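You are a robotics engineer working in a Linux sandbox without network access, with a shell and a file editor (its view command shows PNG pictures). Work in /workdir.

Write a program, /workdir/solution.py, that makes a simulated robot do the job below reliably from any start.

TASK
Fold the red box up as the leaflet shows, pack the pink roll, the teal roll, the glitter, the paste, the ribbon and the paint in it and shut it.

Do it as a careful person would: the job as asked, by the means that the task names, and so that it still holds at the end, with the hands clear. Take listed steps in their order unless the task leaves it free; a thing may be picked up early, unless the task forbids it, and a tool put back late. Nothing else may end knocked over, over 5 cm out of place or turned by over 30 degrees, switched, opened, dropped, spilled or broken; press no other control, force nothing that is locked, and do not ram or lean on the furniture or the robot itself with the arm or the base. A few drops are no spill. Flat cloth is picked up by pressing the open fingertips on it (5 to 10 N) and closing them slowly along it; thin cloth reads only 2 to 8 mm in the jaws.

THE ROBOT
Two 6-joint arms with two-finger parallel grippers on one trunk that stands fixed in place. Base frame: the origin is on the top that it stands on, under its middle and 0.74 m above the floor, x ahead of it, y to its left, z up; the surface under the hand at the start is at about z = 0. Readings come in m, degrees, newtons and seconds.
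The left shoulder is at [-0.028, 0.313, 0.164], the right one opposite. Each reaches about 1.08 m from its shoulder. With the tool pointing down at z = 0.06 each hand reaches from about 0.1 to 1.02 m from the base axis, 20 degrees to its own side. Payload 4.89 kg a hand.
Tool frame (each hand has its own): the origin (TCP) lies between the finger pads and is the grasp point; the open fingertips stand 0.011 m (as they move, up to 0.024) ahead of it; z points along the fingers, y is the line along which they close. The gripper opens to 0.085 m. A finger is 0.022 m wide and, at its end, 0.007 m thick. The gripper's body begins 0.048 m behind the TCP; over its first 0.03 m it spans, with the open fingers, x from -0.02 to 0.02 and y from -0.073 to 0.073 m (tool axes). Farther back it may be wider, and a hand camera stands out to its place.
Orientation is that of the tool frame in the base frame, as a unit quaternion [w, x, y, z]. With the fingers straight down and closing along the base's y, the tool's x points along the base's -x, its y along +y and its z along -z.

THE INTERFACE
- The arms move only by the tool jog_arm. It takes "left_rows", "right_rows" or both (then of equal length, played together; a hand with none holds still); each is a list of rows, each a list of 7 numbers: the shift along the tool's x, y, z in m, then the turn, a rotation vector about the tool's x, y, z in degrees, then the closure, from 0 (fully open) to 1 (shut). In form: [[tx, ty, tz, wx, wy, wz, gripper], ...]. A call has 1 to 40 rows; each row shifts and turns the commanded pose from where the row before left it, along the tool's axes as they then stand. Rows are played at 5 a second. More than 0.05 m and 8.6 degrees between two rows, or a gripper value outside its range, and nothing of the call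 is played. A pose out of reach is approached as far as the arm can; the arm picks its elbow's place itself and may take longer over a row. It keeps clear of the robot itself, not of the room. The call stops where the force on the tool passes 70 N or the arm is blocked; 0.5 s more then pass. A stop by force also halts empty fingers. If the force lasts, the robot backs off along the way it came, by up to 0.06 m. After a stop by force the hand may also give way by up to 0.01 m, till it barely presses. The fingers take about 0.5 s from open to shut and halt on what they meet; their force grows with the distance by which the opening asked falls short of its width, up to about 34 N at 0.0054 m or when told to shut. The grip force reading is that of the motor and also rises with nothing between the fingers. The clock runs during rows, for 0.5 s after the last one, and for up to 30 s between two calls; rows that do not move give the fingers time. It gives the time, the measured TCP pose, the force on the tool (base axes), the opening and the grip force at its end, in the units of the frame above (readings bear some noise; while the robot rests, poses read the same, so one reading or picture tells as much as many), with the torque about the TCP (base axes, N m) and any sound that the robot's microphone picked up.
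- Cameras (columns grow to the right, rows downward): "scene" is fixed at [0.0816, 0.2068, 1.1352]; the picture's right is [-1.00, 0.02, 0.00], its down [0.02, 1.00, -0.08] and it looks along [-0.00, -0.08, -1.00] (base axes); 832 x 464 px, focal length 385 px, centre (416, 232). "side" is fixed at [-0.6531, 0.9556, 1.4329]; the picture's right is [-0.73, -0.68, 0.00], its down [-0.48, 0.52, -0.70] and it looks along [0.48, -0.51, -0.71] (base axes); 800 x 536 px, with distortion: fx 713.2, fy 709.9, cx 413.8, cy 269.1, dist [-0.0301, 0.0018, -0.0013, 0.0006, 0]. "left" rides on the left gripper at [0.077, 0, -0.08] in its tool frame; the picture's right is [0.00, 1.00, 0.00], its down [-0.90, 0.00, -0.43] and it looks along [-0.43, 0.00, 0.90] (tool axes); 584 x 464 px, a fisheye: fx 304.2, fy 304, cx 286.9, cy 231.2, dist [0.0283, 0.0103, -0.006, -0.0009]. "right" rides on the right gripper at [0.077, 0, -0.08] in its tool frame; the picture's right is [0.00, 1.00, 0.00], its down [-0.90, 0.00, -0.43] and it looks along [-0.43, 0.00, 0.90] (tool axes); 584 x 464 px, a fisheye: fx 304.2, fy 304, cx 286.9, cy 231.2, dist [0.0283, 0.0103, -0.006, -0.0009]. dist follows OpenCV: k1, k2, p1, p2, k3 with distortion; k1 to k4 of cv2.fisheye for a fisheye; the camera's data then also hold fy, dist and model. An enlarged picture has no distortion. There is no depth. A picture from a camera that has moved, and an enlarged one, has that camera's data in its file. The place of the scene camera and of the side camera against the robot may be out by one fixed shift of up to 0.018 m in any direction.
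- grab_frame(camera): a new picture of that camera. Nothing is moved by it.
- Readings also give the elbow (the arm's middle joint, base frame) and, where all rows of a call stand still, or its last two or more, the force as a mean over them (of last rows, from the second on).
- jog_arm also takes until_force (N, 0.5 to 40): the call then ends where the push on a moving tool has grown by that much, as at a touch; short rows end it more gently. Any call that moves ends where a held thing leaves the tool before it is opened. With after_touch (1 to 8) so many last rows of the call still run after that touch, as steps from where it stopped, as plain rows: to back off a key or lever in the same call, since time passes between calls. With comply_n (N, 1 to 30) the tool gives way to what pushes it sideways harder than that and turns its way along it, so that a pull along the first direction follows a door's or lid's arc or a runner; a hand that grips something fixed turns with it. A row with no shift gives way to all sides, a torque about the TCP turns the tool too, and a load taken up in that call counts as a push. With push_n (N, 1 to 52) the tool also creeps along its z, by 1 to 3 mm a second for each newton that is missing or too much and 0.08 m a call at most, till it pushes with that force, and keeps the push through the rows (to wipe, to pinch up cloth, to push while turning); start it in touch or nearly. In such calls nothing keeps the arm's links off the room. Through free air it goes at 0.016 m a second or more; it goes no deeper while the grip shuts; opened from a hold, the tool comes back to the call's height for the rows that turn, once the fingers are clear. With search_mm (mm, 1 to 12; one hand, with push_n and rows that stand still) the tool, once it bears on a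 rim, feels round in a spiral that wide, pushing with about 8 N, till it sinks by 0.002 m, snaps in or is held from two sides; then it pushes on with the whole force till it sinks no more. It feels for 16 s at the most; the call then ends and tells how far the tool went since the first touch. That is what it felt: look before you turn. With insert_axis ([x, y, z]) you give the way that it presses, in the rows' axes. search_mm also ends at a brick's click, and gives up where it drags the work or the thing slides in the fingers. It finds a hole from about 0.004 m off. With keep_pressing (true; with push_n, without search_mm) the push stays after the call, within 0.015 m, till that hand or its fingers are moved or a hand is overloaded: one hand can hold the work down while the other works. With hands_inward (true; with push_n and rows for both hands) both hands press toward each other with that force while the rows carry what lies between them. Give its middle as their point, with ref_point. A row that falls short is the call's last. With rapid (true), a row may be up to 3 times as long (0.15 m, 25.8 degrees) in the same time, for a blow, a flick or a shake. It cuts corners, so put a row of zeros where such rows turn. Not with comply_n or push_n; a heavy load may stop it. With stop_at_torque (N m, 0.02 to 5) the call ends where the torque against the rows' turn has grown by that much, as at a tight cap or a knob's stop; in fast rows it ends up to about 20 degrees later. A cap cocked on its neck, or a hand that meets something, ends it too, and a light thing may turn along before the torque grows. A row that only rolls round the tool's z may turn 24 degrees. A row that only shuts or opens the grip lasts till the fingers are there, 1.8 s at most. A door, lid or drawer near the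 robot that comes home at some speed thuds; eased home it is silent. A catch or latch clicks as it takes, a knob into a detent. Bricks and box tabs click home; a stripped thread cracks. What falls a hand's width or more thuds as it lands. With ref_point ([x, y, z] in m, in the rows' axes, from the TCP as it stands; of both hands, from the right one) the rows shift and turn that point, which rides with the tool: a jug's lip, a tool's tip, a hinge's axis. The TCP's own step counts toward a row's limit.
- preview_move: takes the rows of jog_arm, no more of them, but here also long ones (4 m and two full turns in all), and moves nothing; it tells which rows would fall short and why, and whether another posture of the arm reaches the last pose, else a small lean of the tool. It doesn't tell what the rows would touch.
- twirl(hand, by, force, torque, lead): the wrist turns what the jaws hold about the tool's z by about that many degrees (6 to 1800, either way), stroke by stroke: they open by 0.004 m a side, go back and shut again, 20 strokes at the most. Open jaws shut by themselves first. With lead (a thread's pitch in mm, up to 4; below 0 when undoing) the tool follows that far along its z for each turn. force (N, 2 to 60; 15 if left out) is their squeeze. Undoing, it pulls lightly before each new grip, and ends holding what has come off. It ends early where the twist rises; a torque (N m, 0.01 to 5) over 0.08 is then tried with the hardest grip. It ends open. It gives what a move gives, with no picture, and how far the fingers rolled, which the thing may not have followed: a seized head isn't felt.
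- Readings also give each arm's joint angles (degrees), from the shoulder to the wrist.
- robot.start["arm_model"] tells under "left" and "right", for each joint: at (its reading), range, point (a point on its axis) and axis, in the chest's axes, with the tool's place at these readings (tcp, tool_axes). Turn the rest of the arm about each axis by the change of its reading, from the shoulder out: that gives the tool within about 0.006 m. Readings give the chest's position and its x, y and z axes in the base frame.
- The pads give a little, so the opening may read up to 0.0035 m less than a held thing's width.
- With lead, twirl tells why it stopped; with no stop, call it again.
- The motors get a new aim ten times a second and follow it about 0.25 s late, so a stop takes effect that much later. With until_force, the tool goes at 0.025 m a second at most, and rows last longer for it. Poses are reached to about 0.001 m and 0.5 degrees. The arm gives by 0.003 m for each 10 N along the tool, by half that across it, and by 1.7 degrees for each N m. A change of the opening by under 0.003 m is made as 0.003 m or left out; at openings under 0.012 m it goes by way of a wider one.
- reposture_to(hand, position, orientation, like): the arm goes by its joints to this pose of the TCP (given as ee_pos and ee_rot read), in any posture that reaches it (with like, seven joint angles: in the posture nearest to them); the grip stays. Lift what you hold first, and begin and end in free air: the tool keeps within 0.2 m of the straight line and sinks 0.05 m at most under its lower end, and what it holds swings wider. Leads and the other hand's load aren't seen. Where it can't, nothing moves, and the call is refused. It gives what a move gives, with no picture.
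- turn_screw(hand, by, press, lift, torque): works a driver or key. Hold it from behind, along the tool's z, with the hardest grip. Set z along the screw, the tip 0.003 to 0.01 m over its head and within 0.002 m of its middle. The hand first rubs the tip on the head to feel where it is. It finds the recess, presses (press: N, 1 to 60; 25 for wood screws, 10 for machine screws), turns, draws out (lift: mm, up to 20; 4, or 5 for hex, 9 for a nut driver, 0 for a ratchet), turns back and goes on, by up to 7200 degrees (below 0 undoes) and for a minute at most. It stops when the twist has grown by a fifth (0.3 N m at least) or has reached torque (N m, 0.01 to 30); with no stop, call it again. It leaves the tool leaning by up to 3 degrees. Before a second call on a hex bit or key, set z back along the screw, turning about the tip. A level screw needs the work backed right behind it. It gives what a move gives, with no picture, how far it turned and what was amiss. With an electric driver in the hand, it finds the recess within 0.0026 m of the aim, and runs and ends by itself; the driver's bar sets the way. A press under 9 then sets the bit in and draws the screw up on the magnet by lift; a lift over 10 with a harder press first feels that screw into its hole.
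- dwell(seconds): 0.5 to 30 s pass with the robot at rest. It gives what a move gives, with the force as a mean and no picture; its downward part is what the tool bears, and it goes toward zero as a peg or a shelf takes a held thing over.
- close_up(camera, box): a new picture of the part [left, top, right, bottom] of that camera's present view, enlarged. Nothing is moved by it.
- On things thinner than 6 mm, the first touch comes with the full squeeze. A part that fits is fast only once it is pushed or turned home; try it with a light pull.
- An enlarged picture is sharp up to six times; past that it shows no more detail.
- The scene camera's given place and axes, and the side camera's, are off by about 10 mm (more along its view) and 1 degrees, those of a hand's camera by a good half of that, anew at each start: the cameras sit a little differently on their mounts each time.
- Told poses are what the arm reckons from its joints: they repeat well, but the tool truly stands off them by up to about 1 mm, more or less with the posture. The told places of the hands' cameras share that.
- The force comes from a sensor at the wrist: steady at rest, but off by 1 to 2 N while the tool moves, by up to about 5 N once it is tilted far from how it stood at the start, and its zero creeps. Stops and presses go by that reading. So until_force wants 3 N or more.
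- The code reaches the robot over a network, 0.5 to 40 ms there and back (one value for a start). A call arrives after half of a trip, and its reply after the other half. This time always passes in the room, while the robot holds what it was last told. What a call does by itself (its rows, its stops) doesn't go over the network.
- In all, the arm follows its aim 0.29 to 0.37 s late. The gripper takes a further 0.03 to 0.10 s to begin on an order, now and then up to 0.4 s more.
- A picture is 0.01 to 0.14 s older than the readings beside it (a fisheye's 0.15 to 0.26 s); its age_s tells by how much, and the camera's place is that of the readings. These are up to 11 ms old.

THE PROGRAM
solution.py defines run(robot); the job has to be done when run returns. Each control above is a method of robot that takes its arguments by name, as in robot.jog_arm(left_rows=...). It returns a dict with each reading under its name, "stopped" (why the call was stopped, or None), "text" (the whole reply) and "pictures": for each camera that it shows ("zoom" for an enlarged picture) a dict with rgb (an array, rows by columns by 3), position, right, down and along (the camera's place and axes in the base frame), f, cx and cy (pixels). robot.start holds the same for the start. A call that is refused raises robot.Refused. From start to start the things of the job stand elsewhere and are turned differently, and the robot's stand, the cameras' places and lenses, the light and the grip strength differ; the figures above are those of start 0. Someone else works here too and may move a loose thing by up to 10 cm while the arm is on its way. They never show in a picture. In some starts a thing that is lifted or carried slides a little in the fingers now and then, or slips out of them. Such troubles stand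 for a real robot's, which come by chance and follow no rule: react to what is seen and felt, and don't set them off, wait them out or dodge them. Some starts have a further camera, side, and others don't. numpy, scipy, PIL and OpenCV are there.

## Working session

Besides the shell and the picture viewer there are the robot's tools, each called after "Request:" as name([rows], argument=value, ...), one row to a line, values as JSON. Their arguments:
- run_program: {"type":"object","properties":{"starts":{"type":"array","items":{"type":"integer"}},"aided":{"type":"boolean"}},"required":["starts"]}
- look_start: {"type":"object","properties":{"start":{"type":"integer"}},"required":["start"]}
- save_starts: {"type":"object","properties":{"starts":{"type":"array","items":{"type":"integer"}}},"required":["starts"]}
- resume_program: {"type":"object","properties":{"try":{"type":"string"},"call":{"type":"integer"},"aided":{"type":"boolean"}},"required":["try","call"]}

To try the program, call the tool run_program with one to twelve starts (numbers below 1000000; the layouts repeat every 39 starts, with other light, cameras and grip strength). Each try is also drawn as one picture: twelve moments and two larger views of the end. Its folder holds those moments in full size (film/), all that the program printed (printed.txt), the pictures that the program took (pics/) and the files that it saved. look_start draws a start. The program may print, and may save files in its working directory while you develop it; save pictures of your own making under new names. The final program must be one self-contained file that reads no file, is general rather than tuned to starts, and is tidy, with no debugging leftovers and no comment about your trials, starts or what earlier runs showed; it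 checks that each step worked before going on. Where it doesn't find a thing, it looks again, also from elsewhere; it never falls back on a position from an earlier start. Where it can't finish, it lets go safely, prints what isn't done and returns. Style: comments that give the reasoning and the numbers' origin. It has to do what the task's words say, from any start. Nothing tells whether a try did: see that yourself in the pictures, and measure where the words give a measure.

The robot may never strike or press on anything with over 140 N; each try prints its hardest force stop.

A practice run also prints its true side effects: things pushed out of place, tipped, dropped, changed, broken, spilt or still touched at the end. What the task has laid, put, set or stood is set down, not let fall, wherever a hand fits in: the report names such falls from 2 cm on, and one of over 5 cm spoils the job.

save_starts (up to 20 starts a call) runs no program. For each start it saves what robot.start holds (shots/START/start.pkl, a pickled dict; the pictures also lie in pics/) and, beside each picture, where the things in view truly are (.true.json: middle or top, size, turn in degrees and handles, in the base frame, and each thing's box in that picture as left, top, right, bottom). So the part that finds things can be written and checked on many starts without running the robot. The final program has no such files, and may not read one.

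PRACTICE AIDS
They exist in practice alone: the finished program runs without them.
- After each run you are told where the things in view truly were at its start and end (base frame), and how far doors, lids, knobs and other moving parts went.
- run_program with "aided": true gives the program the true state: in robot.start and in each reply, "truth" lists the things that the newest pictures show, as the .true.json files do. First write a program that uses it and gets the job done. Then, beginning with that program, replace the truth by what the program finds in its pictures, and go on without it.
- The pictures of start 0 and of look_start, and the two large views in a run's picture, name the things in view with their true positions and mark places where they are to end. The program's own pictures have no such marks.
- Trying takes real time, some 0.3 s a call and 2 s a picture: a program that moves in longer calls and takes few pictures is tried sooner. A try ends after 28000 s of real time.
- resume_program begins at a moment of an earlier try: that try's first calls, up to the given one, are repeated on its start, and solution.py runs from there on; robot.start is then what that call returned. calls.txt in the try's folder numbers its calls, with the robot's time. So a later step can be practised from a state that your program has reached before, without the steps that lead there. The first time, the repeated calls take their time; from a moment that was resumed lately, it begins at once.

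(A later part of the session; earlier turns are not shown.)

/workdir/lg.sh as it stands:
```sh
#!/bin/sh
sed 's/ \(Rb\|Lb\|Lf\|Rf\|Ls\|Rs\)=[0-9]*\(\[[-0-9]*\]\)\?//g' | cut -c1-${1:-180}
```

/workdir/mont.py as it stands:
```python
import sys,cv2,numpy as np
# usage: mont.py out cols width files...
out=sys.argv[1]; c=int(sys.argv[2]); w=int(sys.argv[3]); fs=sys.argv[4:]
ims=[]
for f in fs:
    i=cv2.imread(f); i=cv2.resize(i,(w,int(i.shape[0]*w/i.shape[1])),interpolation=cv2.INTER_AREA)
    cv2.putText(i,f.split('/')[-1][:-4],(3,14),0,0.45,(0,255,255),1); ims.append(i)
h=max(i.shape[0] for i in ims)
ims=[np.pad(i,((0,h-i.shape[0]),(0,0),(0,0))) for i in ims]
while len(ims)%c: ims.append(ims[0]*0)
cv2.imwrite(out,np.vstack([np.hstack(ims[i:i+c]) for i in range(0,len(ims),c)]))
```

```bash
cd /workdir && for s in 20 22 25 21 24 ; do echo $s; grep "fold_pinched:" runs/051_start$s/log.txt | sed -n '2,7p;10p' | sed 's/ \(Lf\|Rf\|Ls\|Rs\|F\|T\|I\)=[-0-9]*\(\[[-0-9]*\]\)\?//g' | cut -c1-150; done; grep -h "LOOK fold_ear" runs/051_start2[024]/log.txt | cut -c1-170 | awk 'NR%4==0'
```

```text
20
#131 274s fold_pinched:966 l(-76.8 -0.7 18.3) F(2.5 -1.1 0.0) w9.6 | r(197.7 -111.0 122.7) F(6.4 -5.2 -4.7) w3.2  
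#132 276s fold_pinched:970 l(-68.5 -0.4 18.6) F(-3.0 1.1 0.7) w9.6 | r(209.8 -111.7 68.7) F(9.3 -6.2 -3.6) w3.2  
#133 279s fold_pinched:971 l(-68.1 -0.4 18.7) F(-1.4 0.4 2.6) w9.6 | r(72.9 -111.6 154.7) F(6.4 -4.3 -2.7) w5.2  
#134 282s fold_pinched:972 l(-68.2 -0.3 18.6) F(-1.4 0.3 2.4) w9.6 | r(72.8 -111.3 154.8) F(6.5 -3.5 -2.9) w5.2  
#135 284s fold_pinched:973 l(-68.2 -0.2 18.3) F(-1.8 -0.2 1.7) w9.6 | r(158.9 -110.8 127.0) F(6.5 -3.8 -3.1) w4.0  
#136 289s fold_pinched:974 l(-67.9 -0.5 19.1) F(0.0 1.2 3.8) w9.6 | r(164.1 -58.3 124.9) F(-1.3 -0.5 -1.7) w3.6  
#139 299s fold_pinched:978 l(-68.0 -0.2 18.0) F(0.7 -0.5 0.9) w9.6 | r(159.5 -85.0 171.0) F(0.6 -0.5 -0.9) w15.9  
22
#166 348s fold_pinched:966 l(-77.2 -0.3 18.5) F(2.8 -0.2 1.1) w9.7 | r(197.3 -110.4 120.8) F(-2.1 6.8 1.6) w3.3  
#167 350s fold_pinched:970 l(-68.8 -0.1 18.5) F(-0.6 1.3 3.0) w9.7 | r(209.4 -111.1 67.4) F(-0.7 5.6 1.0) w3.3  
#168 353s fold_pinched:971 l(-69.2 0.6 19.0) F(-2.3 2.9 5.7) w9.7 | r(73.7 -111.4 153.3) F(1.7 0.9 0.1) w3.5  
#169 356s fold_pinched:972 l(-69.4 0.5 18.9) F(-1.9 2.2 3.8) w9.7 | r(73.4 -111.5 153.7) F(1.8 0.2 0.0) w4.0  
#170 358s fold_pinched:973 l(-68.9 0.6 18.7) F(-1.6 0.9 3.2) w9.2 | r(159.7 -110.4 125.4) F(0.5 3.5 0.4) w3.5  
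#171 363s fold_pinched:974 l(-68.5 0.1 19.0) F(-1.0 0.6 4.4) w9.7 | r(163.6 -58.0 123.3) F(-1.9 0.0 0.8) w3.3  
#174 372s fold_pinched:978 l(-68.5 0.2 18.6) F(0.6 -0.1 -0.1) w9.7 | r(159.5 -85.0 170.7) F(-0.4 0.0 1.1) w16.1  
25
#128 274s fold_pinched:966 l(-77.3 0.3 18.0) F(0.3 0.2 -0.1) w9.5 | r(196.2 -110.1 120.8) F(-2.4 0.2 0.2) w3.0  
#129 276s fold_pinched:970 l(-68.7 0.5 18.2) F(-3.2 0.3 0.3) w9.5 | r(208.3 -110.8 66.9) F(0.1 -0.7 1.0) w3.0  
#130 279s fold_pinched:971 l(-68.6 0.4 18.7) F(-1.6 1.8 4.2) w9.5 | r(72.8 -111.4 153.7) F(1.5 -2.0 -0.1) w4.2  
#131 282s fold_pinched:972 l(-68.7 0.4 18.6) F(-1.6 1.8 3.9) w9.5 | r(72.7 -111.3 153.7) F(1.5 -2.2 -0.1) w4.2  
#132 284s fold_pinched:973 l(-68.7 0.4 18.1) F(-1.7 2.0 1.1) w9.1 | r(158.3 -110.7 125.8) F(-0.3 -0.9 1.4) w3.4  
#133 289s fold_pinched:974 l(-68.5 -0.6 18.9) F(-0.5 -0.2 1.6) w9.5 | r(163.0 -57.8 123.3) F(0.4 -0.2 -1.9) w3.0  
#136 299s fold_pinched:978 l(-68.4 -0.1 18.3) F(0.2 -0.1 -0.3) w9.5 | r(158.6 -84.7 169.7) F(0.5 -0.3 -1.1) w16.0  
21
#130 265s fold_pinched:966 l(-77.1 0.9 17.3) F(1.4 -1.3 1.2) w9.6 | r(196.9 -110.3 121.8) F(0.7 0.6 -1.4) w3.2  
#131 267s fold_pinched:970 l(-68.8 1.1 17.4) F(-3.3 -0.2 3.6) w9.6 | r(208.9 -111.3 68.1) F(3.5 -0.6 -1.1) w3.2  
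#132 269s fold_pinched:971 l(-68.4 0.8 17.4) F(-1.1 1.9 0.4) w9.1 | r(72.3 -110.4 154.3) F(1.9 0.2 0.6) w3.2  
#133 273s fold_pinched:972 l(-68.5 0.8 17.5) F(-1.0 1.1 0.5) w9.6 | r(72.2 -110.2 154.1) F(1.5 0.5 0.5) w3.2  
#134 274s fold_pinched:973 l(-68.5 0.8 17.5) F(-1.4 0.9 1.1) w9.6 | r(159.4 -110.7 126.3) F(2.1 0.9 1.9) w2.9  
#135 279s fold_pinched:974 l(-68.5 0.6 17.7) F(-0.7 0.8 1.1) w9.6 | r(163.4 -58.3 123.9) F(1.7 -2.2 0.8) w3.2  
#138 288s fold_pinched:978 l(-68.2 0.6 17.4) F(0.4 -0.0 0.7) w9.6 | r(158.8 -83.8 170.8) F(0.6 -0.1 0.0) w16.0  
24
#127 263s fold_pinched:966 l(-75.1 -0.3 16.2) F(-0.3 -0.8 -0.4) w9.4 | r(196.6 -109.5 121.6) F(-3.0 0.9 1.4) w2.9  
#128 265s fold_pinched:970 l(-67.1 -0.1 16.4) F(-5.8 1.0 2.5) w9.4 | r(209.3 -109.7 67.6) F(0.6 -0.3 2.0) w3.2  
#129 268s fold_pinched:971 l(-66.7 -0.1 16.5) F(-2.8 1.8 2.4) w9.7 | r(72.8 -110.2 154.0) F(0.4 -1.7 1.8) w3.6  
#130 271s fold_pinched:972 l(-66.7 -0.1 16.3) F(-2.7 1.6 2.6) w9.7 | r(72.6 -110.1 153.9) F(-0.1 -1.3 1.7) w3.6  
#131 273s fold_pinched:973 l(-66.4 -0.1 16.0) F(-3.1 1.8 3.0) w9.7 | r(158.8 -109.4 126.4) F(-1.5 -0.4 1.8) w3.2  
#132 278s fold_pinched:974 l(-66.5 -0.1 16.1) F(-2.7 2.0 2.5) w9.4 | r(163.5 -57.6 123.9) F(3.4 -2.6 0.7) w3.2  
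#135 287s fold_pinched:978 l(-66.2 -0.3 16.0) F(-0.3 -0.3 0.0) w9.7 | r(158.8 -83.3 170.9) F(-0.1 0.8 0.1) w15.8  
  #67 LOOK fold_ear:805 ok 180 0.01 272.5 46.4 -8.0 [273 46 -8] Ls=73[76] Rs=73[74] Rf=80[79] Lf=80
  #91 LOOK fold_ear:805 ok 233 0.00 273.9 46.3 -8.0 [274 46 -8] Ls=80[81] Rs=79[81] Rb=88[81] Lb=80[80] Rf=80[79] Lf=80[78]
  #68 LOOK fold_ear:805 ok 187 0.00 273.1 48.6 -8.3 [275 49 -8] Ls=74[76] Rs=73[75] Rf=80[79] Lf=80
  #92 LOOK fold_ear:805 ok 260 0.00 274.9 47.6 -8.4 [275 49 -8] Ls=80[82] Rs=80[81] Rb=80[81] Lb=80[80] Rf=80[79] Lf=80[78]
  #65 LOOK fold_ear:805 ok 192 0.00 275.7 49.3 -9.3 [276 50 -9] Ls=75[77] Rs=74[75] Lb=0[-4] Rf=84[82] Lf=80
  #89 LOOK fold_ear:805 ok 222 0.00 275.9 49.5 -9.1 [276 49 -9] Ls=81[82] Rs=80[81] Rb=80[80] Lb=80[82] Rf=84[80] Lf=80[79]
```

```bash
cd /workdir && grep -n "paste" runs/051_start27/log.txt | head -8 | cut -c1-150; n=$(grep -n "FIND glitter" runs/051_start27/log.txt | sed -n 3p | cut -d: -f1); tail -n +$n runs/051_start27/log.txt | head -34 | ./lg.sh 150 | sed 's/| r(.*w[0-9.]* //'
```

```text
165:   FIND paste 1.00 (127.0 -220.5 8.0 0.0) true ['(129.0 -221.0 18.0)']
198:   FIND paste 0.90 (127.5 -220.0 8.0 0.0) true ['(129.0 -221.0 18.0)']
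202:   FIND paste 0.18 None true ['(121.0 -174.0 27.0)']
204:   FIND paste 0.12 None true ['(121.0 -174.0 27.0)']
206:   FIND paste 0.16 None true ['(121.0 -174.0 27.0)']
207:PRINT trying again: the paste is not to be seen
212:   FIND paste 0.22 None true ['(121.0 -174.0 27.0)']
214:   FIND paste 0.11 None true ['(121.0 -174.0 27.0)']
   FIND glitter 1.00 (232.2 97.2 3.0 0.0) true ['(233.0 96.0 13.0)']
   FIND pink roll 0.99 (273.6 117.7 3.0 0.0) true ['(274.0 117.0 12.0)', '(259.0 5.0 12.0)']
   FIND teal roll 1.00 (257.2 6.3 3.0 0.0) true ['(274.0 117.0 12.0)', '(259.0 5.0 12.0)']
#216 480s pack:1234 l(-94.0 -300.9 88.6) F(0.5 0.5 0.2) w59.6  
   FIND paste 0.90 (127.5 -220.0 8.0 0.0) true ['(129.0 -221.0 18.0)']
#218 483s pack:1241 l(-93.5 -300.0 8.5) F(0.7 0.4 0.2) w0.0  
#219 485s pack:1243 l(-93.5 -299.5 89.3) F(0.5 0.1 0.1) w59.6  
#220 488s seek:1182 l(-65.3 -114.1 254.4) F(0.5 0.1 0.2) w85.0  
   FIND paste 0.18 None true ['(121.0 -174.0 27.0)']
#222 493s seek:1182 l(-116.6 -147.0 259.5) F(0.7 0.2 0.2) w85.0  
   FIND paste 0.12 None true ['(121.0 -174.0 27.0)']
#224 496s seek:1182 l(-52.1 -1.2 249.5) F(0.3 -0.3 0.3) w85.0  
   FIND paste 0.16 None true ['(121.0 -174.0 27.0)']
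PRINT trying again: the paste is not to be seen
#226 498s draw_back:631 l(-52.1 -1.3 249.5) F(0.4 -0.0 0.2) w85.0  
#227 505s survey:603 l(15.0 -42.4 228.0) F(-0.0 0.1 0.5) w85.0  
  #228 LOOK survey:606 ok 153 0.00 263.3 61.7 -8.4 [263 60 -8] F=90[90] T=81[84] I=99[96] B=36[37] Lid=3[3] Fl=55[56] Rw=83[85] Lw=84[86]
#229 511s seek:1182 l(-66.1 -113.2 253.3) F(0.7 0.4 0.6) w85.0  
   FIND paste 0.22 None true ['(121.0 -174.0 27.0)']
#231 516s seek:1182 l(-116.6 -145.9 258.9) F(0.6 0.8 0.3) w85.0  
   FIND paste 0.11 None true ['(121.0 -174.0 27.0)']
#233 519s seek:1182 l(-51.7 -0.1 248.4) F(0.3 0.0 0.3) w85.0  
   FIND paste 0.14 None true ['(121.0 -174.0 27.0)']
PRINT trying again: the paste is not to be seen
#235 521s draw_back:631 l(-51.7 -0.1 248.4) F(0.3 0.0 0.4) w85.0  
#236 528s survey:603 l(14.8 -41.3 227.1) F(0.2 0.6 0.4) w85.0  
  #237 LOOK survey:606 ok 156 0.00 263.0 61.8 -8.4 [263 60 -8] F=90[90] T=81[84] I=99[96] B=37 Lid=3[3] Fl=55[56] Rw=83[85] Lw=83[86]
#238 534s seek:1182 l(-65.0 -113.4 252.5) F(0.9 0.4 0.1) w85.0  
   FIND paste 0.19 None true ['(121.0 -174.0 27.0)']
#240 540s seek:1182 l(-116.0 -145.7 257.9) F(0.9 0.4 0.4) w85.0  
   FIND paste 0.14 None true ['(121.0 -174.0 27.0)']
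#242 542s seek:1182 l(-50.7 -0.2 247.5) F(0.6 -0.3 0.4) w85.0  
   FIND paste 0.12 None true ['(121.0 -174.0 27.0)']
PRINT trying again: the paste is not to be seen
```

```bash
cd /workdir && ls runs/051_start27/film | tr '\n' ' '; sed -n '216,220p' runs/051_start27/calls.txt; ls runs/051_start27/pics/*png | tail -32 | head -5; cat runs/051_start27/printed.txt | head -3; ls runs/051_start27/ | grep -v state
```

```text
00_0s.png 01_31s.png 02_55s.png 03_81s.png 04_115s.png 05_145s.png 06_197s.png 07_256s.png 08_327s.png 09_415s.png 10_519s.png 11_634s.png 216 476.4 s grab_frame
217 480.0 s jog_arm
218 480.0 s grab_frame
219 483.1 s jog_arm
220 485.4 s jog_arm
runs/051_start27/pics/247_left.png
runs/051_start27/pics/251_left.png
runs/051_start27/pics/252_right.png
runs/051_start27/pics/255_left.png
runs/051_start27/pics/257_left.png
trying again: the paste is not to be seen
trying again: the paste is not to be seen
trying again: the paste is not to be seen
calls.txt
film
film.png
log.txt
pics
printed.txt
solution.py
```

```bash
cd /workdir && ls runs/051_start27/pics/*png | tail -27 | head -4; python3 mont.py /tmp/o.png 3 584 $(ls runs/051_start27/pics/*png | tail -28 | head -3)
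```

```text
runs/051_start27/pics/261_left.png
runs/051_start27/pics/264_left.png
runs/051_start27/pics/266_left.png
runs/051_start27/pics/269_left.png
```

View /tmp/o.png

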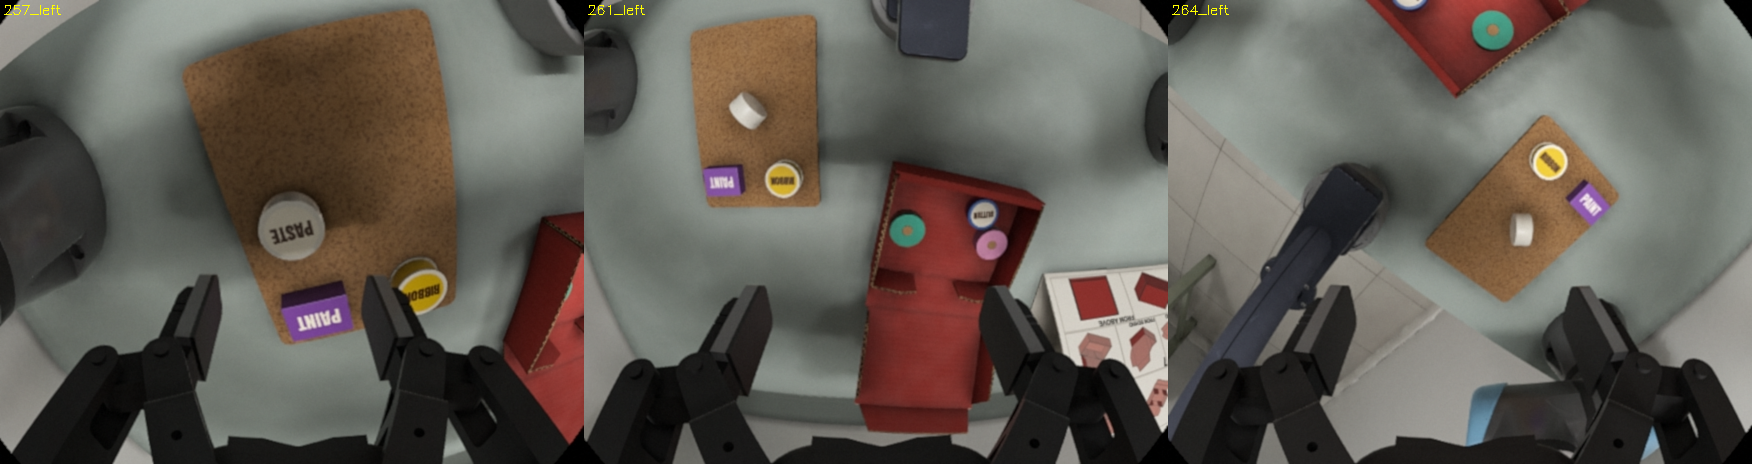

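```bash
cd /workdir
for s in 20 21 22 23 24 25 26 27; do echo $s $(grep -o "LOOK [a-z_]*:[0-9]* [a-zA-Z]*" runs/051_start$s/log.txt | awk '{print $2 ($3=="BAD"?"!":"")}' | sed 's/:[0-9]*//' | uniq -c | awk '{printf "%s*%s ",$2,$1}'); grep -c STOP runs/051_start$s/log.txt; done 2>&1 | paste - - | cut -c1-330; grep -n "raise_front\|roll_front" runs/051_start22/log.txt | sed 's/ \(Lb\|Rb\)=[-0-9]*\(\[[-0-9]*\]\)\?//g' | cut -c1-170 | grep -v "raise_front:[0-9]* l" | head -40
```

```text
20 survey*1 calibrate*1 to_bench*2 fold_side*4 fold_ear*8 raise_front*3 roll_front*1 take*1 fold_pinched*5 pack*6 shut*8	0
21 survey*1 calibrate*1 to_bench*2 fold_side*4 fold_ear*8 raise_front*3 roll_front*1 take*1 fold_pinched*5 pack*6 shut*4	0
22 survey*1 calibrate*1 to_bench*2 fold_side*4 fold_ear*8 raise_front*5 roll_front*3 take*1 fold_pinched*5 pack*6 shut*2	0
23 survey*1 calibrate*1 to_bench*2 fold_side*4 fold_ear*8 raise_front*5 roll_front*1 take*1 fold_pinched*5 pack*6 shut*2	0
24 survey*1 calibrate*1 to_bench*2 fold_side*4 fold_ear*8 raise_front*3 roll_front*1 take*1 fold_pinched*5 pack*6 shut*2	0
25 survey*1 calibrate*1 to_bench*2 fold_side*4 fold_ear*8 raise_front*3 roll_front*1 take*1 fold_pinched*5 pack*6 shut*2	0
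26 survey*1 calibrate*1 to_bench*2 fold_side*4 fold_ear*8 raise_front*3 roll_front*3 take*1 fold_pinched*5 pack*6 shut*2	0
27 survey*1 calibrate*1 to_bench*2 fold_side*4 fold_ear*8 raise_front*3 roll_front*3 take*1 fold_pinched*5 pack*3 survey*6	0
79:  #95 LOOK raise_front:817 ok 176 0.03 273.3 49.0 -8.4 [275 49 -8] Ls=80[82] Rs=79[81] Rf=80 Lf=80[78]
88:  #104 LOOK raise_front:824 gauge Ls=80[82] Rs=79[81] Rf=80 Lf=80[78] T=5[6] I=0[11]
97:  #113 LOOK raise_front:824 gauge Ls=80[82] Rs=79[81] Rf=80 Lf=80[78] T=5[6] I=0[11]
107:  #123 LOOK raise_front:824 gauge Ls=80[82] Rs=79[81] Rf=80 Lf=80[78] T=5[6] I=0[11]
113:  #129 LOOK raise_front:830 gauge Ls=80[77] Rs=79[77] Rf=80 Lf=80[78] F=56 T=5[7] I=0[12]
114:#130 256s roll_front:853 l(-38.1 12.3 63.5) F(-8.7 3.5 27.5) w0.0 | r(37.5 26.1 6.0) F(2.4 1.5 26.3) w0.0  
115:#131 260s roll_front:859 l(-56.2 12.3 63.6) F(0.2 1.1 3.5) w0.0 | r(37.4 26.1 6.0) F(2.4 1.4 26.3) w0.0  
116:#132 267s roll_front:860 l(-57.5 12.0 30.6) F(4.2 0.1 14.7) w29.9 | r(37.3 26.1 6.0) F(1.7 1.5 26.6) w0.0  
117:#133 270s roll_front:864 l(-68.2 12.1 24.3) F(3.0 -1.4 -1.8) w9.2 | r(34.9 26.0 6.2) F(1.0 2.7 25.1) w0.0  
118:#134 275s roll_front:871 l(-68.6 11.9 25.2) F(-0.1 0.1 0.3) w9.2 | r(-67.2 -55.6 79.6) F(0.7 0.4 0.4) w0.0  
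121:#137 280s roll_front:873 l(-68.4 12.2 23.9) F(0.3 0.9 0.2) w9.2 | r(-66.0 -55.1 59.0) F(-1.7 -3.6 33.8) w0.0  
122:#138 282s roll_front:875 l(-68.4 12.2 23.8) F(0.4 1.4 0.4) w9.2 | r(-66.0 -55.2 58.8) F(-2.4 -4.9 42.3) w0.0  
123:#139 283s roll_front:876 l(-69.0 12.4 69.6) F(0.5 0.3 -0.3) w25.3 | r(-65.9 -55.0 58.3) F(-1.9 -4.5 42.0) w0.0  
124:#140 285s roll_front:877 l(-68.9 12.5 105.9) F(-0.1 0.2 0.1) w25.3 | r(-66.8 -56.3 107.1) F(-0.4 0.4 0.9) w0.0  
125:  #142 LOOK roll_front:880 ok 288 0.00 277.1 49.6 -8.1 [277 49 -8] Ls=83[81] Rs=79[81] Rf=80[80] Lf=80[81] F=55[52] T=24[37] I=76[70]
126:#143 292s roll_front:848 l(-149.8 12.9 177.3) F(0.0 0.4 0.0) w0.0 | r(35.0 24.5 110.7) F(-0.2 1.3 1.1) w0.0  
127:  #145 LOOK roll_front:848 ok 285 0.00 275.4 50.3 -8.0 [277 49 -8] Ls=80[81] Rs=79[81] Rf=80 Lf=80[81] F=56 T=24[37] I=77[70]
129:#147 302s roll_front:853 l(-36.5 12.2 56.3) F(0.6 1.4 6.6) w0.0 | r(35.5 24.9 5.8) F(-4.4 -3.1 25.3) w0.0  
130:#148 305s roll_front:859 l(-57.7 12.0 61.8) F(-0.2 0.3 0.0) w0.0 | r(35.7 25.0 5.8) F(-4.3 -3.0 25.1) w0.0  
131:#149 311s roll_front:860 l(-61.7 12.0 24.8) F(1.1 1.1 1.5) w27.3 | r(35.6 25.0 6.1) F(-3.8 -2.6 24.9) w0.0  
132:#150 314s roll_front:864 l(-66.3 12.4 24.7) F(9.0 2.2 -0.5) w9.2 | r(35.5 25.2 6.1) F(-4.3 -1.9 24.7) w0.0  
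133:#151 319s roll_front:871 l(-68.5 11.6 25.5) F(0.7 0.8 -0.1) w9.2 | r(-66.8 -56.9 80.7) F(-0.1 0.6 0.6) w0.0  
136:#154 324s roll_front:873 l(-68.3 11.7 24.1) F(1.6 0.3 0.1) w9.7 | r(-64.6 -56.1 57.5) F(-1.0 -4.1 30.5) w0.0 heard: click, click 
137:#155 325s roll_front:876 l(-68.9 12.4 70.1) F(0.0 0.7 -0.8) w24.9 | r(-64.4 -56.0 57.3) F(-0.0 -3.5 29.8) w0.0  
138:#156 327s roll_front:877 l(-69.2 12.2 106.6) F(-0.0 0.2 -0.6) w24.9 | r(-66.7 -56.5 107.5) F(-0.3 1.2 1.4) w0.0  
139:  #158 LOOK roll_front:880 ok 282 0.00 272.6 50.0 -7.8 [275 50 -8] Ls=89[89] Rs=88[89] Rf=90[90] Lf=90[90] F=93[90] T=81[82] I=99[97]
```

```bash
cd /workdir; ls; wc -l p*.py; cat p1_base.py
```

```text
__pycache__
at.sh
build.py
cam.py
chk.py
dev.py
devlog.py
dry.py
dry2.py
dry3.py
dry4.py
ed.py
env.py
geo.py
half2.py
kin.py
lg.sh
lib.py
log.txt
map.py
mont.py
mount1.pkl
obst.py
old_sol_030.py
p1_base.py
p2_arms.py
p3_tray.py
p4_lid.py
p5_goods.py
p6_run.py
pics
runs
s1.py
s2.py
s3.py
s4.py
s4b.py
s5.py
s6.py
s7.py
s8.py
s9.py
shots
solution.py
start0
steps.py
summ.py
t0.py
t1.py
t2.py
t3.py
t_geo.py
t_vis.py
te.py
tl.py
ts.py
tv.py
vis.py
wp.py
  294 p1_base.py
  195 p2_arms.py
  394 p3_tray.py
  159 p4_lid.py
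  214 p5_goods.py
   37 p6_run.py
 1293 total
import re
from typing import NamedTuple

import cv2
import numpy as np
from scipy.ndimage import map_coordinates
from scipy.optimize import least_squares
from scipy.spatial.transform import Rotation

X, Y, Z = np.eye(3)
HANDS = ('left', 'right')


class Trouble(Exception):
    """A step did not work and could not be put right."""


def vec(*a):
    return np.array(a, float)


def sin(deg):
    return np.sin(np.radians(deg))


def cos(deg):
    return np.cos(np.radians(deg))


def unit(a):
    return a / (np.linalg.norm(a, axis=-1, keepdims=True) + 1e-12)


def turn(axis, deg):
    x, y, z = axis
    k = np.array([[0, -z, y], [z, 0, -x], [-y, x, 0]])
    return np.eye(3) + sin(deg) * k + (1 - cos(deg)) * k @ k


def azimuth(d):
    return np.degrees(np.arctan2(d[1], d[0]))


# ---------------------------------------------------------------- the card
# Flat blank in mm, measured in rectified pictures: u runs from the middle of
# the floor toward the lid, v to the left. The card is 3 thick and bends about
# its mid plane.
HALF = 1.5
FLOOR_U, FLOOR_V = 71.5, 86.4      # creases round the floor
WALL = 51.0                        # height of a wall above its crease
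EAR_U = 68.3                       # creases of the ears
FRONT_REACH = 106.5                # front crease to the inner wall's cut edge


def mirrored(half):
    return half + [(u, -v) for u, v in half[::-1]]


def panels():
    """name: (parent, point of the crease, direction away from it, outline, its cut edges)"""
    out = {'floor': (None, None, None, mirrored([(-FLOOR_U, FLOOR_V), (FLOOR_U, FLOOR_V)]), ())}
    rim = FLOOR_V + WALL
    ear = [(EAR_U, 90), (127.7, 90), (127.7, 125.5), (107.7, 135.5), (EAR_U, 135.5)]
    wing = [(130, 82), (131.5, 90), (137, 99.5), (152, 112), (177, 125), (234, 125), (250.6, 82)]
    for s, hand in zip((1, -1), HANDS):
        side = [(-EAR_U, FLOOR_V * s), (-EAR_U, rim * s), (EAR_U, rim * s), (EAR_U, FLOOR_V * s)]
        out[hand + ' side'] = ('floor', side[0], (0, s), side, (1,))
        for a, end in ((-1, ' front ear'), (1, ' back ear')):
            out[hand + end] = (hand + ' side', (EAR_U * a, 0), (a, 0),
                               [(u * a, v * s) for u, v in ear], (0, 1, 2, 3))
    for name, parent, near, far, cut in (
            ('front wall', 'floor', (-71.5, 86.5), (-122.5, 86.5), (0, 2)),
            ('wall top', 'front wall', (-122.5, 83.4), (-128.8, 83.4), ()),
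            ('inner wall', 'wall top', (-128.8, 83.4), (-178.0, 80.8), (0, 1, 2)),
            ('back wall', 'floor', (71.5, 86.0), (122.5, 86.0), (0, 2)),
            ('lid', 'back wall', (122.5, 82.0), (255.4, 82.0), ()),
            ('flap', 'lid', (255.4, 77.0), (299.7, 66.0), (0, 1, 2))):
        out[name] = (parent, near, (np.sign(near[0]), 0), mirrored([near, far]), cut)
    for s, hand in zip((1, -1), HANDS):
        out[hand + ' wing'] = ('lid', (0, 82 * s), (0, s), [(u, v * s) for u, v in wing], range(6))
    return out


PANELS = panels()
NAMES = list(PANELS)
OUTLINES = [np.array(PANELS[name][3], float) for name in NAMES]


def edge_samples():
    """Points every 5 mm along all outlines: place, outward normal, panel, whether the edge is cut."""
    rows = []
    for i, outline in enumerate(OUTLINES):
        for e, (a, b) in enumerate(zip(outline, np.roll(outline, -1, 0))):
            length = np.linalg.norm(b - a)
            normal = vec(b[1] - a[1], a[0] - b[0]) / length
            normal *= np.sign(normal @ (a - outline.mean(0)))
            count = max(1, int((length - 4) / 5))
            for t in (2 + (np.arange(count) + 0.5) * (length - 4) / count) / length:
                p = a + (b - a) * t
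                if p[0] > -177.9 or not 27 < abs(p[1]) < 67:      # the two tabs stand out there
                    rows.append([*p, 0, *normal, 0, i, e in PANELS[NAMES[i]][4]])
    rows = np.array(rows)
    return rows[:, :3], rows[:, 3:6], rows[:, 6].astype(int), rows[:, 7] > 0


EDGE_AT, EDGE_OUT, EDGE_OF, EDGE_CUT = edge_samples()


def frames(shape):
    """Rotation and shift of each panel, from flat (u, v, 0) to the base frame.

    A shape holds x, y, yaw and each crease's angle; z and pitch (about the
    front wall's foot) are for when the box is held up."""
    yaw = turn(Z, shape['yaw'])
    rot = yaw @ turn(Y, -shape.get('pitch', 0))
    middle = vec(shape['x'], shape['y'], shape.get('z', 0) + HALF)
    out = {'floor': (rot, middle + (yaw - rot) @ vec(-FLOOR_U - HALF, 0, -HALF))}
    for name, (parent, at, away, _, _) in PANELS.items():
        if parent:
            bend, at = turn((away[1], -away[0], 0), shape.get(name, 0)), vec(*at, 0)
            rot, shift = out[parent]
            out[name] = (rot @ bend, rot @ (at - bend @ at) + shift)
    return np.array([out[n][0] for n in NAMES]), np.array([out[n][1] for n in NAMES])


def place(frame, owner, points):
    return np.einsum('nij,nj->ni', frame[0][owner], points) + frame[1][owner]


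def first_hit(frame, eye, points, skip, margin):
    """Share of the way from the eye to each point at which card is first met (inf for never)."""
    first = np.full(len(points), np.inf)
    for i, (rot, shift, outline) in enumerate(zip(*frame, OUTLINES)):
        e, p = (eye - shift) @ rot, (points - shift) @ rot
        t = (e[2] - np.sign(e[2]) * HALF) / (e[2] - p[:, 2] + 1e-9)
        q = (e[:2] + t[:, None] * (p[:, :2] - e[:2]))[:, None] - outline
        d = unit(np.roll(outline, -1, 0) - outline)
        side = d[:, 0] * q[..., 1] - d[:, 1] * q[..., 0]
        hit = ((side > -margin).all(1) | (side < margin).all(1)) & (t > 0) & (skip != i)
        first[hit] = np.minimum(first, t)[hit]
    return first


# ---------------------------------------------------------------- seeing
class Camera:
    """What stays the same for a hand's camera: its colour cast and how it sits off its told place."""

    def __init__(self, picture):
        # The start picture shows mostly table and walls, which are near grey.
        rgb = picture['rgb'][::4, ::4].reshape(-1, 3).astype(np.float32)
        level = rgb.sum(1)
        self.gain = 150 / np.median(rgb[level > np.percentile(level, 55)], 0)
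        self.mount = np.zeros(6)      # shift in mm and turn in degrees, in its own axes


class View:
    def __init__(self, picture, camera):
        self.lens, self.camera = picture, camera
        self.told = np.array(picture['position']) * 1000
        u, _, v = np.linalg.svd(np.array([picture[k] for k in ('right', 'down', 'along')]).T)
        self.axes = u @ v
        self.rgb = cv2.GaussianBlur(picture['rgb'].astype(np.float32), (0, 0), 0.7) * camera.gain
        self.red = self.rgb[..., 0] - self.rgb[..., 1]
        self.light = self.rgb[..., 0] + self.rgb[..., 1] + 10

    def eye(self):
        return self.told + self.axes @ self.camera.mount[:3]

    def project(self, points):
        axes = self.axes @ Rotation.from_rotvec(self.camera.mount[3:], degrees=True).as_matrix()
        d, c = (points - self.eye()) @ axes, self.lens
        r = np.hypot(d[..., 0], d[..., 1]) + 1e-9
        t = np.minimum(np.arctan2(r, d[..., 2]), 1.4)
        scale = t * np.polyval([*c['dist'][::-1], 1], t * t) / r
        return np.stack([c['cx'] + c['f'] * d[..., 0] * scale, c['cy'] + c['fy'] * d[..., 1] * scale], -1)

    def inside(self, uv):
        return ((uv > 6) & (uv < vec(*self.red.shape[::-1]) - 7)).all(-1)

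    @staticmethod
    def sample(image, uv):
        return map_coordinates(image, [uv[..., 1], uv[..., 0]], order=1, mode='nearest')

    def outline(self, shape):
        """Points where red should end in this view: panel, place in it, place in the room, way out."""
        frame, eye = frames(shape), self.eye()
        rot, middle = frame[0][EDGE_OF], place(frame, EDGE_OF, EDGE_AT)
        ray = unit(eye - middle)
        facing = (ray * rot[:, :, 2]).sum(1)
        outward = np.einsum('nij,nj->ni', rot, EDGE_OUT)
        across = unit(np.cross(np.cross(outward, rot[:, :, 2]), ray))
        across *= np.sign((across * outward).sum(1))[:, None]
        # A cut edge is not red, so red ends at the face turned to us. A bent
        # crease is round and red, and shows only against the background.
        offset = np.where(EDGE_CUT[:, None], np.sign(facing)[:, None] * rot[:, :, 2], across) * HALF
        points = middle + offset
        keep = (abs(facing) > 0.2) & self.inside(self.project(points))
        keep &= np.where(EDGE_CUT, first_hit(frame, eye, points, EDGE_OF, 2) > 0.98,
                         np.isinf(first_hit(frame, eye, points + 3 * across, -1, 0.5)))
        local = EDGE_AT + np.einsum('nji,nj->ni', rot, offset)
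        return EDGE_OF[keep], local[keep], points[keep], across[keep]

    def match(self, shape, reach):
        """Look across the expected outline, up to reach mm, for the nearest step from red to not red."""
        owner, local, points, across = self.outline(shape)
        uv = self.project(points)
        normal = self.project(points + across) - uv
        span = np.clip(reach * np.linalg.norm(normal, axis=1), 2.5, 30)
        normal = unit(normal)
        steps = np.arange(-span.max(initial=1) - 4, span.max(initial=1) + 4, 0.5)
        line = uv[:, None] + steps[None, :, None] * normal[:, None]
        red, light = self.sample(self.red, line), self.sample(self.light, line)
        inner, outer = np.s_[:, :-11], np.s_[:, 11:]      # 2.5 px to either side
        half = (red[inner] + red[outer]) / 2
        before, after = red[:, 5:-6] - half, red[:, 6:-5] - half
        at = steps[5:-6] + 0.5 * before / np.maximum(before - after, 1e-6)
        # Card reads 0.45 or more in red / light, all else under 0.3; the black fingers are no edge.
        good = ((before > 0) & (after <= 0) & (red[inner] > 0.35 * light[inner])
                & (red[outer] < 0.27 * light[outer]) & (red[inner] - red[outer] > 20)
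                & (light[outer] > 90) & (abs(at) < span[:, None]))
        best = np.argmin(np.where(good, abs(at), 1e9), 1)
        row = np.arange(len(best))
        hit = good[row, best]
        return owner[hit], local[hit], normal[hit], (uv + at[row, best][:, None] * normal)[hit]

    def clashes(self, shape, slant=0):
        """For points 7 mm to either side of the outline: whether their colour speaks against this shape.

        Panels seen at less than that slant are left out."""
        frame, eye, lid = frames(shape), self.eye(), NAMES.index('lid')
        points = np.vstack([place(frame, EDGE_OF, EDGE_AT + side * EDGE_OUT) for side in (-7, 7)])
        facing = (unit(eye - points) * np.tile(frame[0][EDGE_OF, :, 2], (2, 1))).sum(1)
        points = points[self.inside(self.project(points)) & (abs(facing) >= sin(slant))]
        red, light = (self.sample(image, self.project(points)) for image in (self.red, self.light))
        hit = first_hit(frame, eye, points, -1, -3)
        pale = (red < 0.15 * light) & (light > 200)
        if shape.get('front wall', 0) > 80:      # goods may hide what lies low in the tray
            pale &= points[:, 2] > 22
        if (eye - frame[1][lid]) @ frame[0][lid, :, 2] < 0:      # the lid's outside bears white print
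            pale &= first_hit(frame, eye, points, lid, -3) == hit
        bare = np.isinf(first_hit(frame, eye, points, -1, 4))
        return np.r_[pale[np.isfinite(hit) & (light > 90)], (red > 0.35 * light)[bare & (light > 90)]]

    def rims(self, shape, panel):
        """Score for a panel that stands before red: its cut edge should show there as a line that is not red."""
        frame, eye = frames(shape), self.eye()
        pick = EDGE_CUT & (EDGE_OF == NAMES.index(panel))
        rot, points = frame[0][NAMES.index(panel)], place(frame, EDGE_OF[pick], EDGE_AT[pick])
        seen = ((unit(eye - points) * (EDGE_OUT[pick] @ rot.T)).sum(1) > 0.4) & self.inside(self.project(points))
        points = points[seen & (first_hit(frame, eye, points, EDGE_OF[pick], 1) > 0.98)]
        uv = self.project(points[:, None] + vec(-6, -1.5, 0, 1.5, 6)[:, None] * rot[:, 2])
        red = self.sample(self.red, uv) > 0.33 * self.sample(self.light, uv)
        return (red[:, 0] & red[:, 4] & ~red[:, 2]).sum() - red.all(1).sum()

    def misses(self, frame, matched):
        owner, local, normal, uv = matched
        return ((self.project(place(frame, owner, local)) - uv) * normal).sum(1)


def fit(views, shape, spread, calibrate=(), reaches=(8, 4, 2.5, 2)):
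    """Adjust the entries of shape named in spread (their uncertainty), and the given cameras' mounts.

    Returns the new shape and, for each panel, how many outline points agree with it."""
    shape, names = dict(shape), list(spread)
    prior = np.r_[[shape.get(n, 0) for n in names], np.zeros(6 * len(calibrate))]
    # A hand's camera is told to about 5 mm (more along its view) and 0.6 degrees; an edge is found to half a pixel.
    sigma = np.r_[list(spread.values()), [5, 5, 10, 0.6, 0.6, 0.6] * len(calibrate)]
    x = np.concatenate([prior[:len(names)]] + [c.mount for c in calibrate])

    def apply(x):
        shape.update(zip(names, x))
        for camera, mount in zip(calibrate, x[len(names):].reshape(-1, 6)):
            camera.mount = mount.copy()
        return frames(shape)

    def residuals(x):
        frame = apply(x)
        miss = np.concatenate([v.misses(frame, m) for v, m in zip(views, matches)]) / slack
        return np.r_[slack * np.sign(miss) * np.sqrt(np.log1p(miss ** 2)), 0.5 * (x - prior) / sigma]      # Cauchy loss

    for reach in reaches:
        apply(x)
        matches, slack = [v.match(shape, reach) for v in views], max(0.5, reach / 4)
        x = least_squares(residuals, x, x_scale=sigma, max_nfev=8).x
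    frame = apply(x)
    agree = np.concatenate([m[0][abs(v.misses(frame, m)) < 1.5] for v, m in zip(views, matches)])
    return shape, dict(zip(NAMES, np.bincount(agree, minlength=len(NAMES))))


def scan(views, shape, creases, values):
    """The shape with the angle of a crease (or the angles of several, 'a, b') that the pictures bear out best."""
    names = creases.split(', ')
    return max(({**shape, **dict(zip(names, np.atleast_1d(a)))} for a in values),
               key=lambda s: sum(len(v.match(s, 4)[0]) - v.clashes(s).sum() + 2 * v.rims(s, names[0]) for v in views))
```

```bash
cd /workdir; cat p2_arms.py
```

```text
# ---------------------------------------------------------------- the arms
def pointing(camera, lean=0, toward=0):
    """Tool axes: fingers down, the camera at one azimuth, the hand leaning toward another."""
    return turn((-sin(toward), cos(toward), 0), lean) @ turn(Z, camera + 180) @ np.diag([-1., 1, -1])


def tip_ahead(gap):
    """The fingers swing on 57 mm links: their tips are 11 mm ahead of the TCP open, 24 shut."""
    return np.sqrt(57.15 ** 2 - (gap / 2 - 5) ** 2) - 33.25


class Pose(NamedTuple):
    at: np.ndarray        # TCP in mm
    axes: np.ndarray
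    gap: float = 0        # opening asked of the fingers
    pace: float = 45      # mm a row on the way here

    def moved(self, shift):
        return self._replace(at=self.at + shift)

    def backed(self, way):
        return self.moved(-way * self.axes[:, 2])

    def opened(self, gap):
        return self._replace(gap=gap)

    def slowly(self, pace):
        return self._replace(pace=pace)


def balls(links):
    """Cover (start, end, radius) links with balls: rows of x, y, z, radius."""
    return np.array([[*p, radius] for a, b, radius in links
                     for p in np.linspace(a, b, int(np.linalg.norm(b - a) / radius * 2) + 2)])


def between(a, b):
    return (np.linalg.norm(a[:, None, :3] - b[:, :3], axis=2) - a[:, None, 3] - b[:, 3]).min()


# The post that carries the scene camera, measured in the pictures like the room below.
POST = balls([(vec(0, 0, 0), vec(0, 0, 50), 55), (vec(-30, 0, 100), vec(50, 0, 100), 40),
              (vec(0, 0, 100), vec(-100, 0, 800), 35)])


def arm_body(hand, pose):
    """Balls round an arm in this pose, and how far it is from its limits and from itself.

    The link lengths are those of arm_model; the left arm is the right one's mirror image."""
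    flip = vec(1, -1 if hand == 'left' else 1, 1)
    p, (x, y, z), foot = pose.at * flip, pose.axes.T * flip, vec(60, -420, 164)
    third = p - 242 * z
    heading = azimuth(third - foot) - np.degrees(np.arcsin(min(1, 134 / np.hypot(*(third - foot)[:2]))))
    ahead, aside = vec(cos(heading), sin(heading), 0), vec(-sin(heading), cos(heading), 0)
    link = unit(np.cross(z, aside))
    second = third - 100 * link
    first = second - 134 * aside
    r = first - foot
    bend = np.degrees(np.arccos(np.clip((r @ r - 425 ** 2 - 392 ** 2) / (2 * 425 * 392), -1, 1)))
    lift = azimuth((r[2], r @ ahead)) - azimuth((425 + 392 * cos(bend), 392 * sin(bend)))
    elbow = foot + 425 * (sin(lift) * ahead + cos(lift) * Z)
    roll = azimuth((-link @ x, np.cross(x, link) @ z))
    root = balls([(foot - 164 * Z, foot + 20 * Z, 65), (foot + 40 * aside, foot + 160 * aside, 60),
                  (foot + 138 * aside, elbow + 138 * aside, 55)])
    fore = balls([(elbow + 10 * aside, elbow + 160 * aside, 62), (elbow + 7 * aside, first + 7 * aside, 42)])
    wrist = balls([(first - 15 * aside, second - 7 * aside, 43), (second - 15 * link, third, 43),
                   (third - 15 * z, third + 100 * z, 43)])
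    tool = balls([(p - 140 * z, p - 85 * z, 40), (p - 65 * z - 45 * y, p - 65 * z + 45 * y, 20),
                  (p - 88 * z + 40 * x, p - 88 * z + 80 * x, 20), (p - 40 * z, p - 10 * z, 15)])
    spare = min(5 * (160 - bend), 3 * (bend - 15), 2 * (174 - abs(roll)), 3 * (72 - 90 + np.degrees(np.arccos(abs(z @ aside)))),
                between(root, np.vstack([wrist, tool])), between(fore, tool))
    return np.vstack([root, fore, wrist, tool]) * [*flip, 1], spare


def room_gap(body):
    """Distance to the walls, the shelf, the standing leaflet, the table and the post."""
    x, y, z, radius = body.T
    shelf = np.hypot(np.maximum(520 - x, 0), np.maximum(470 - z, 0))
    face = np.max([0.4 * z - 0.92 * (x - 305), z - 270, x - 560, 0 * x], 0)
    leaflet = np.hypot(face, np.maximum(np.interp(x, (305, 420), (225, 190)) - y, 0))
    table = np.where(radius < 44, z + 15 * (radius < 16), np.inf)      # the fingers may come down to it
    return min((np.min([y + 540, 735 - x, shelf, leaflet, table], 0) - radius).min(), between(body, POST))


def clearance(poses):
    """The least room in mm that the arms have in these poses."""
    bodies, spares = zip(*(arm_body(hand, pose) for hand, pose in poses.items()))
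    return min(*spares, *map(room_gap, bodies), between(*bodies) if len(bodies) > 1 else np.inf)


def lean_and_roll(hand, axes):
    """The tool's lean as a rotation vector, and the camera's azimuth as the wrist has to wind to it."""
    axis = np.cross(-Z, axes[:, 2])
    lean = azimuth((-axes[2, 2], np.linalg.norm(axis)))
    least = -50 if hand == 'left' else -310      # the last joint's two ends meet about there
    roll = azimuth(turn(unit(axis), -lean) @ axes[:, 0])
    return vec(*unit(axis)[:2] * lean, (roll - least) % 360 + least)


def stride(hand, start, end):
    """The poses, one a row, that lead from start to end."""
    a, b = lean_and_roll(hand, start.axes), lean_and_roll(hand, end.axes)
    swing = np.degrees(Rotation.from_matrix(start.axes.T @ end.axes).magnitude())
    if swing < 40:
        b[2] = a[2] + (b[2] - a[2] + 180) % 360 - 180
    if swing > 8.4:
        swing = np.linalg.norm((b - a)[:2]) + abs(b - a)[2]
    count = int(np.ceil(max(0.1, np.linalg.norm(end.at - start.at) / end.pace - 1e-6, swing / 8.4)))
    poses = []
    for share in np.arange(1, count + 1) / count:
        *lean, roll = a + (b - a) * share
        axes = turn(unit(vec(*lean, 0)), np.hypot(*lean)) @ pointing(roll)
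        poses.append(Pose(start.at + (end.at - start.at) * share, axes, end.gap))
    return poses


class Arms:
    def __init__(self, robot):
        self.robot, self.reply, self.heard = robot, robot.start, ''
        self.aim = {hand: self.measured(hand) for hand in HANDS}

    def measured(self, hand):
        w, *xyz = self.reply[hand + '_ee_rot']
        return Pose(vec(*self.reply[hand + '_ee_pos']) * 1000, Rotation.from_quat([*xyz, w]).as_matrix(),
                    float(np.clip(self.reply[hand + '_grip_width'] * 1000, 0, 85)))

    def force(self, hand):
        return vec(*self.reply[hand + '_wrist_force'])

    def plan(self, ways):
        """Rows of poses for both hands together, and the least room along them."""
        paths = {}
        for hand in HANDS:
            paths[hand] = [self.aim[hand]]
            for pose in ways.get(hand, ()):
                paths[hand] += stride(hand, paths[hand][-1], pose)
        count = max(map(len, paths.values()))
        rows = [{hand: path[min(i, len(path) - 1)] for hand, path in paths.items()} for i in range(1, count)]
        return rows, min(map(clearance, rows[::-2]), default=np.inf)

    def move(self, rest=0, **ways):
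        """Take each named hand through its poses; two rows of rest let it settle for a reading or picture."""
        rows, room = self.plan(ways)
        if room < min(-5, clearance(self.aim) - 1):
            raise Trouble('there is no room for the arms')
        rows += (rows[-1:] or [dict(self.aim)]) * rest
        for first in range(0, len(rows), 40):
            steps = {hand + '_rows': [self.step(hand, row[hand]) for row in rows[first:first + 40]] for hand in ways}
            reply = self.robot.jog_arm(**steps)
            # Half open fingers that brush the card on both sides count as holding it, and the robot
            # halts and relaxes both hands when that touch ends. Nothing is lost then, so the move goes on.
            halt = re.search(r'row (\d+) \((\w+) hand\): the held thing left', reply['stopped'] or '')
            if halt and (ahead := rows[first + int(halt[1]) - 1:])[0][halt[2]].gap > 0:
                self.reply, self.heard = reply, self.heard + reply['text']
                self.aim = {hand: self.measured(hand) for hand in HANDS}
                return self.move(**{hand: [row[hand] for row in ahead] for hand in HANDS})
            self.note(reply)

    def roundabout(self, hand, way):
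        """The way itself if the arm has room along its last leg, else the roomiest of some detours."""
        start, end = [self.aim[hand], *way][-2:]
        line = stride(hand, start, end)
        if min(clearance({hand: pose}) for pose in line[::2]) > min(0, clearance({hand: start}) - 1):
            return way
        vias = [line[len(line) * i // 4].moved(100 * side) for i in (1, 2, 3) for side in (X, -X, Y, -Y, Z)]
        via = max(vias, key=lambda via: min(clearance({hand: p}) for p in (stride(hand, start, via) + stride(hand, via, end))[1::2]))
        return [*way[:-1], via, end]

    def travel(self, **ways):
        """A move through free air: where the arms would meet, one of them sets out later."""
        ways = {hand: self.roundabout(hand, way) for hand, way in ways.items()}
        options = [{**ways, late: [self.aim[late]] * wait + ways[late]} for wait in (0, 4, 8, 16) for late in ways]
        self.move(2, **max(options, key=lambda option: min(self.plan(option)[1], 15)))

    def go(self, hand, *poses, rest=0):
        self.move(rest, **{hand: poses})

    def step(self, hand, pose):
        last, self.aim[hand] = self.aim[hand], pose
        swing = Rotation.from_matrix(last.axes.T @ pose.axes).as_rotvec(degrees=True)
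        return [*map(float, [*(pose.at - last.at) @ last.axes / 1000, *swing, 1 - pose.gap / 85])]

    def note(self, reply):
        self.reply = reply
        self.heard += reply['text']
        # A hand that presses as hard as we ever ask stands 12 mm off its aim.
        astray = any(np.linalg.norm(self.measured(h).at - self.aim[h].at) > 20 for h in HANDS)
        if reply['stopped'] or astray:
            self.aim = {h: self.measured(h).opened(self.aim[h].gap) for h in HANDS}
            raise Trouble('an arm was stopped: ' + (reply['stopped'] or 'it fell short'))

    def wait(self, seconds):
        self.note(self.robot.dwell(seconds=seconds))
```

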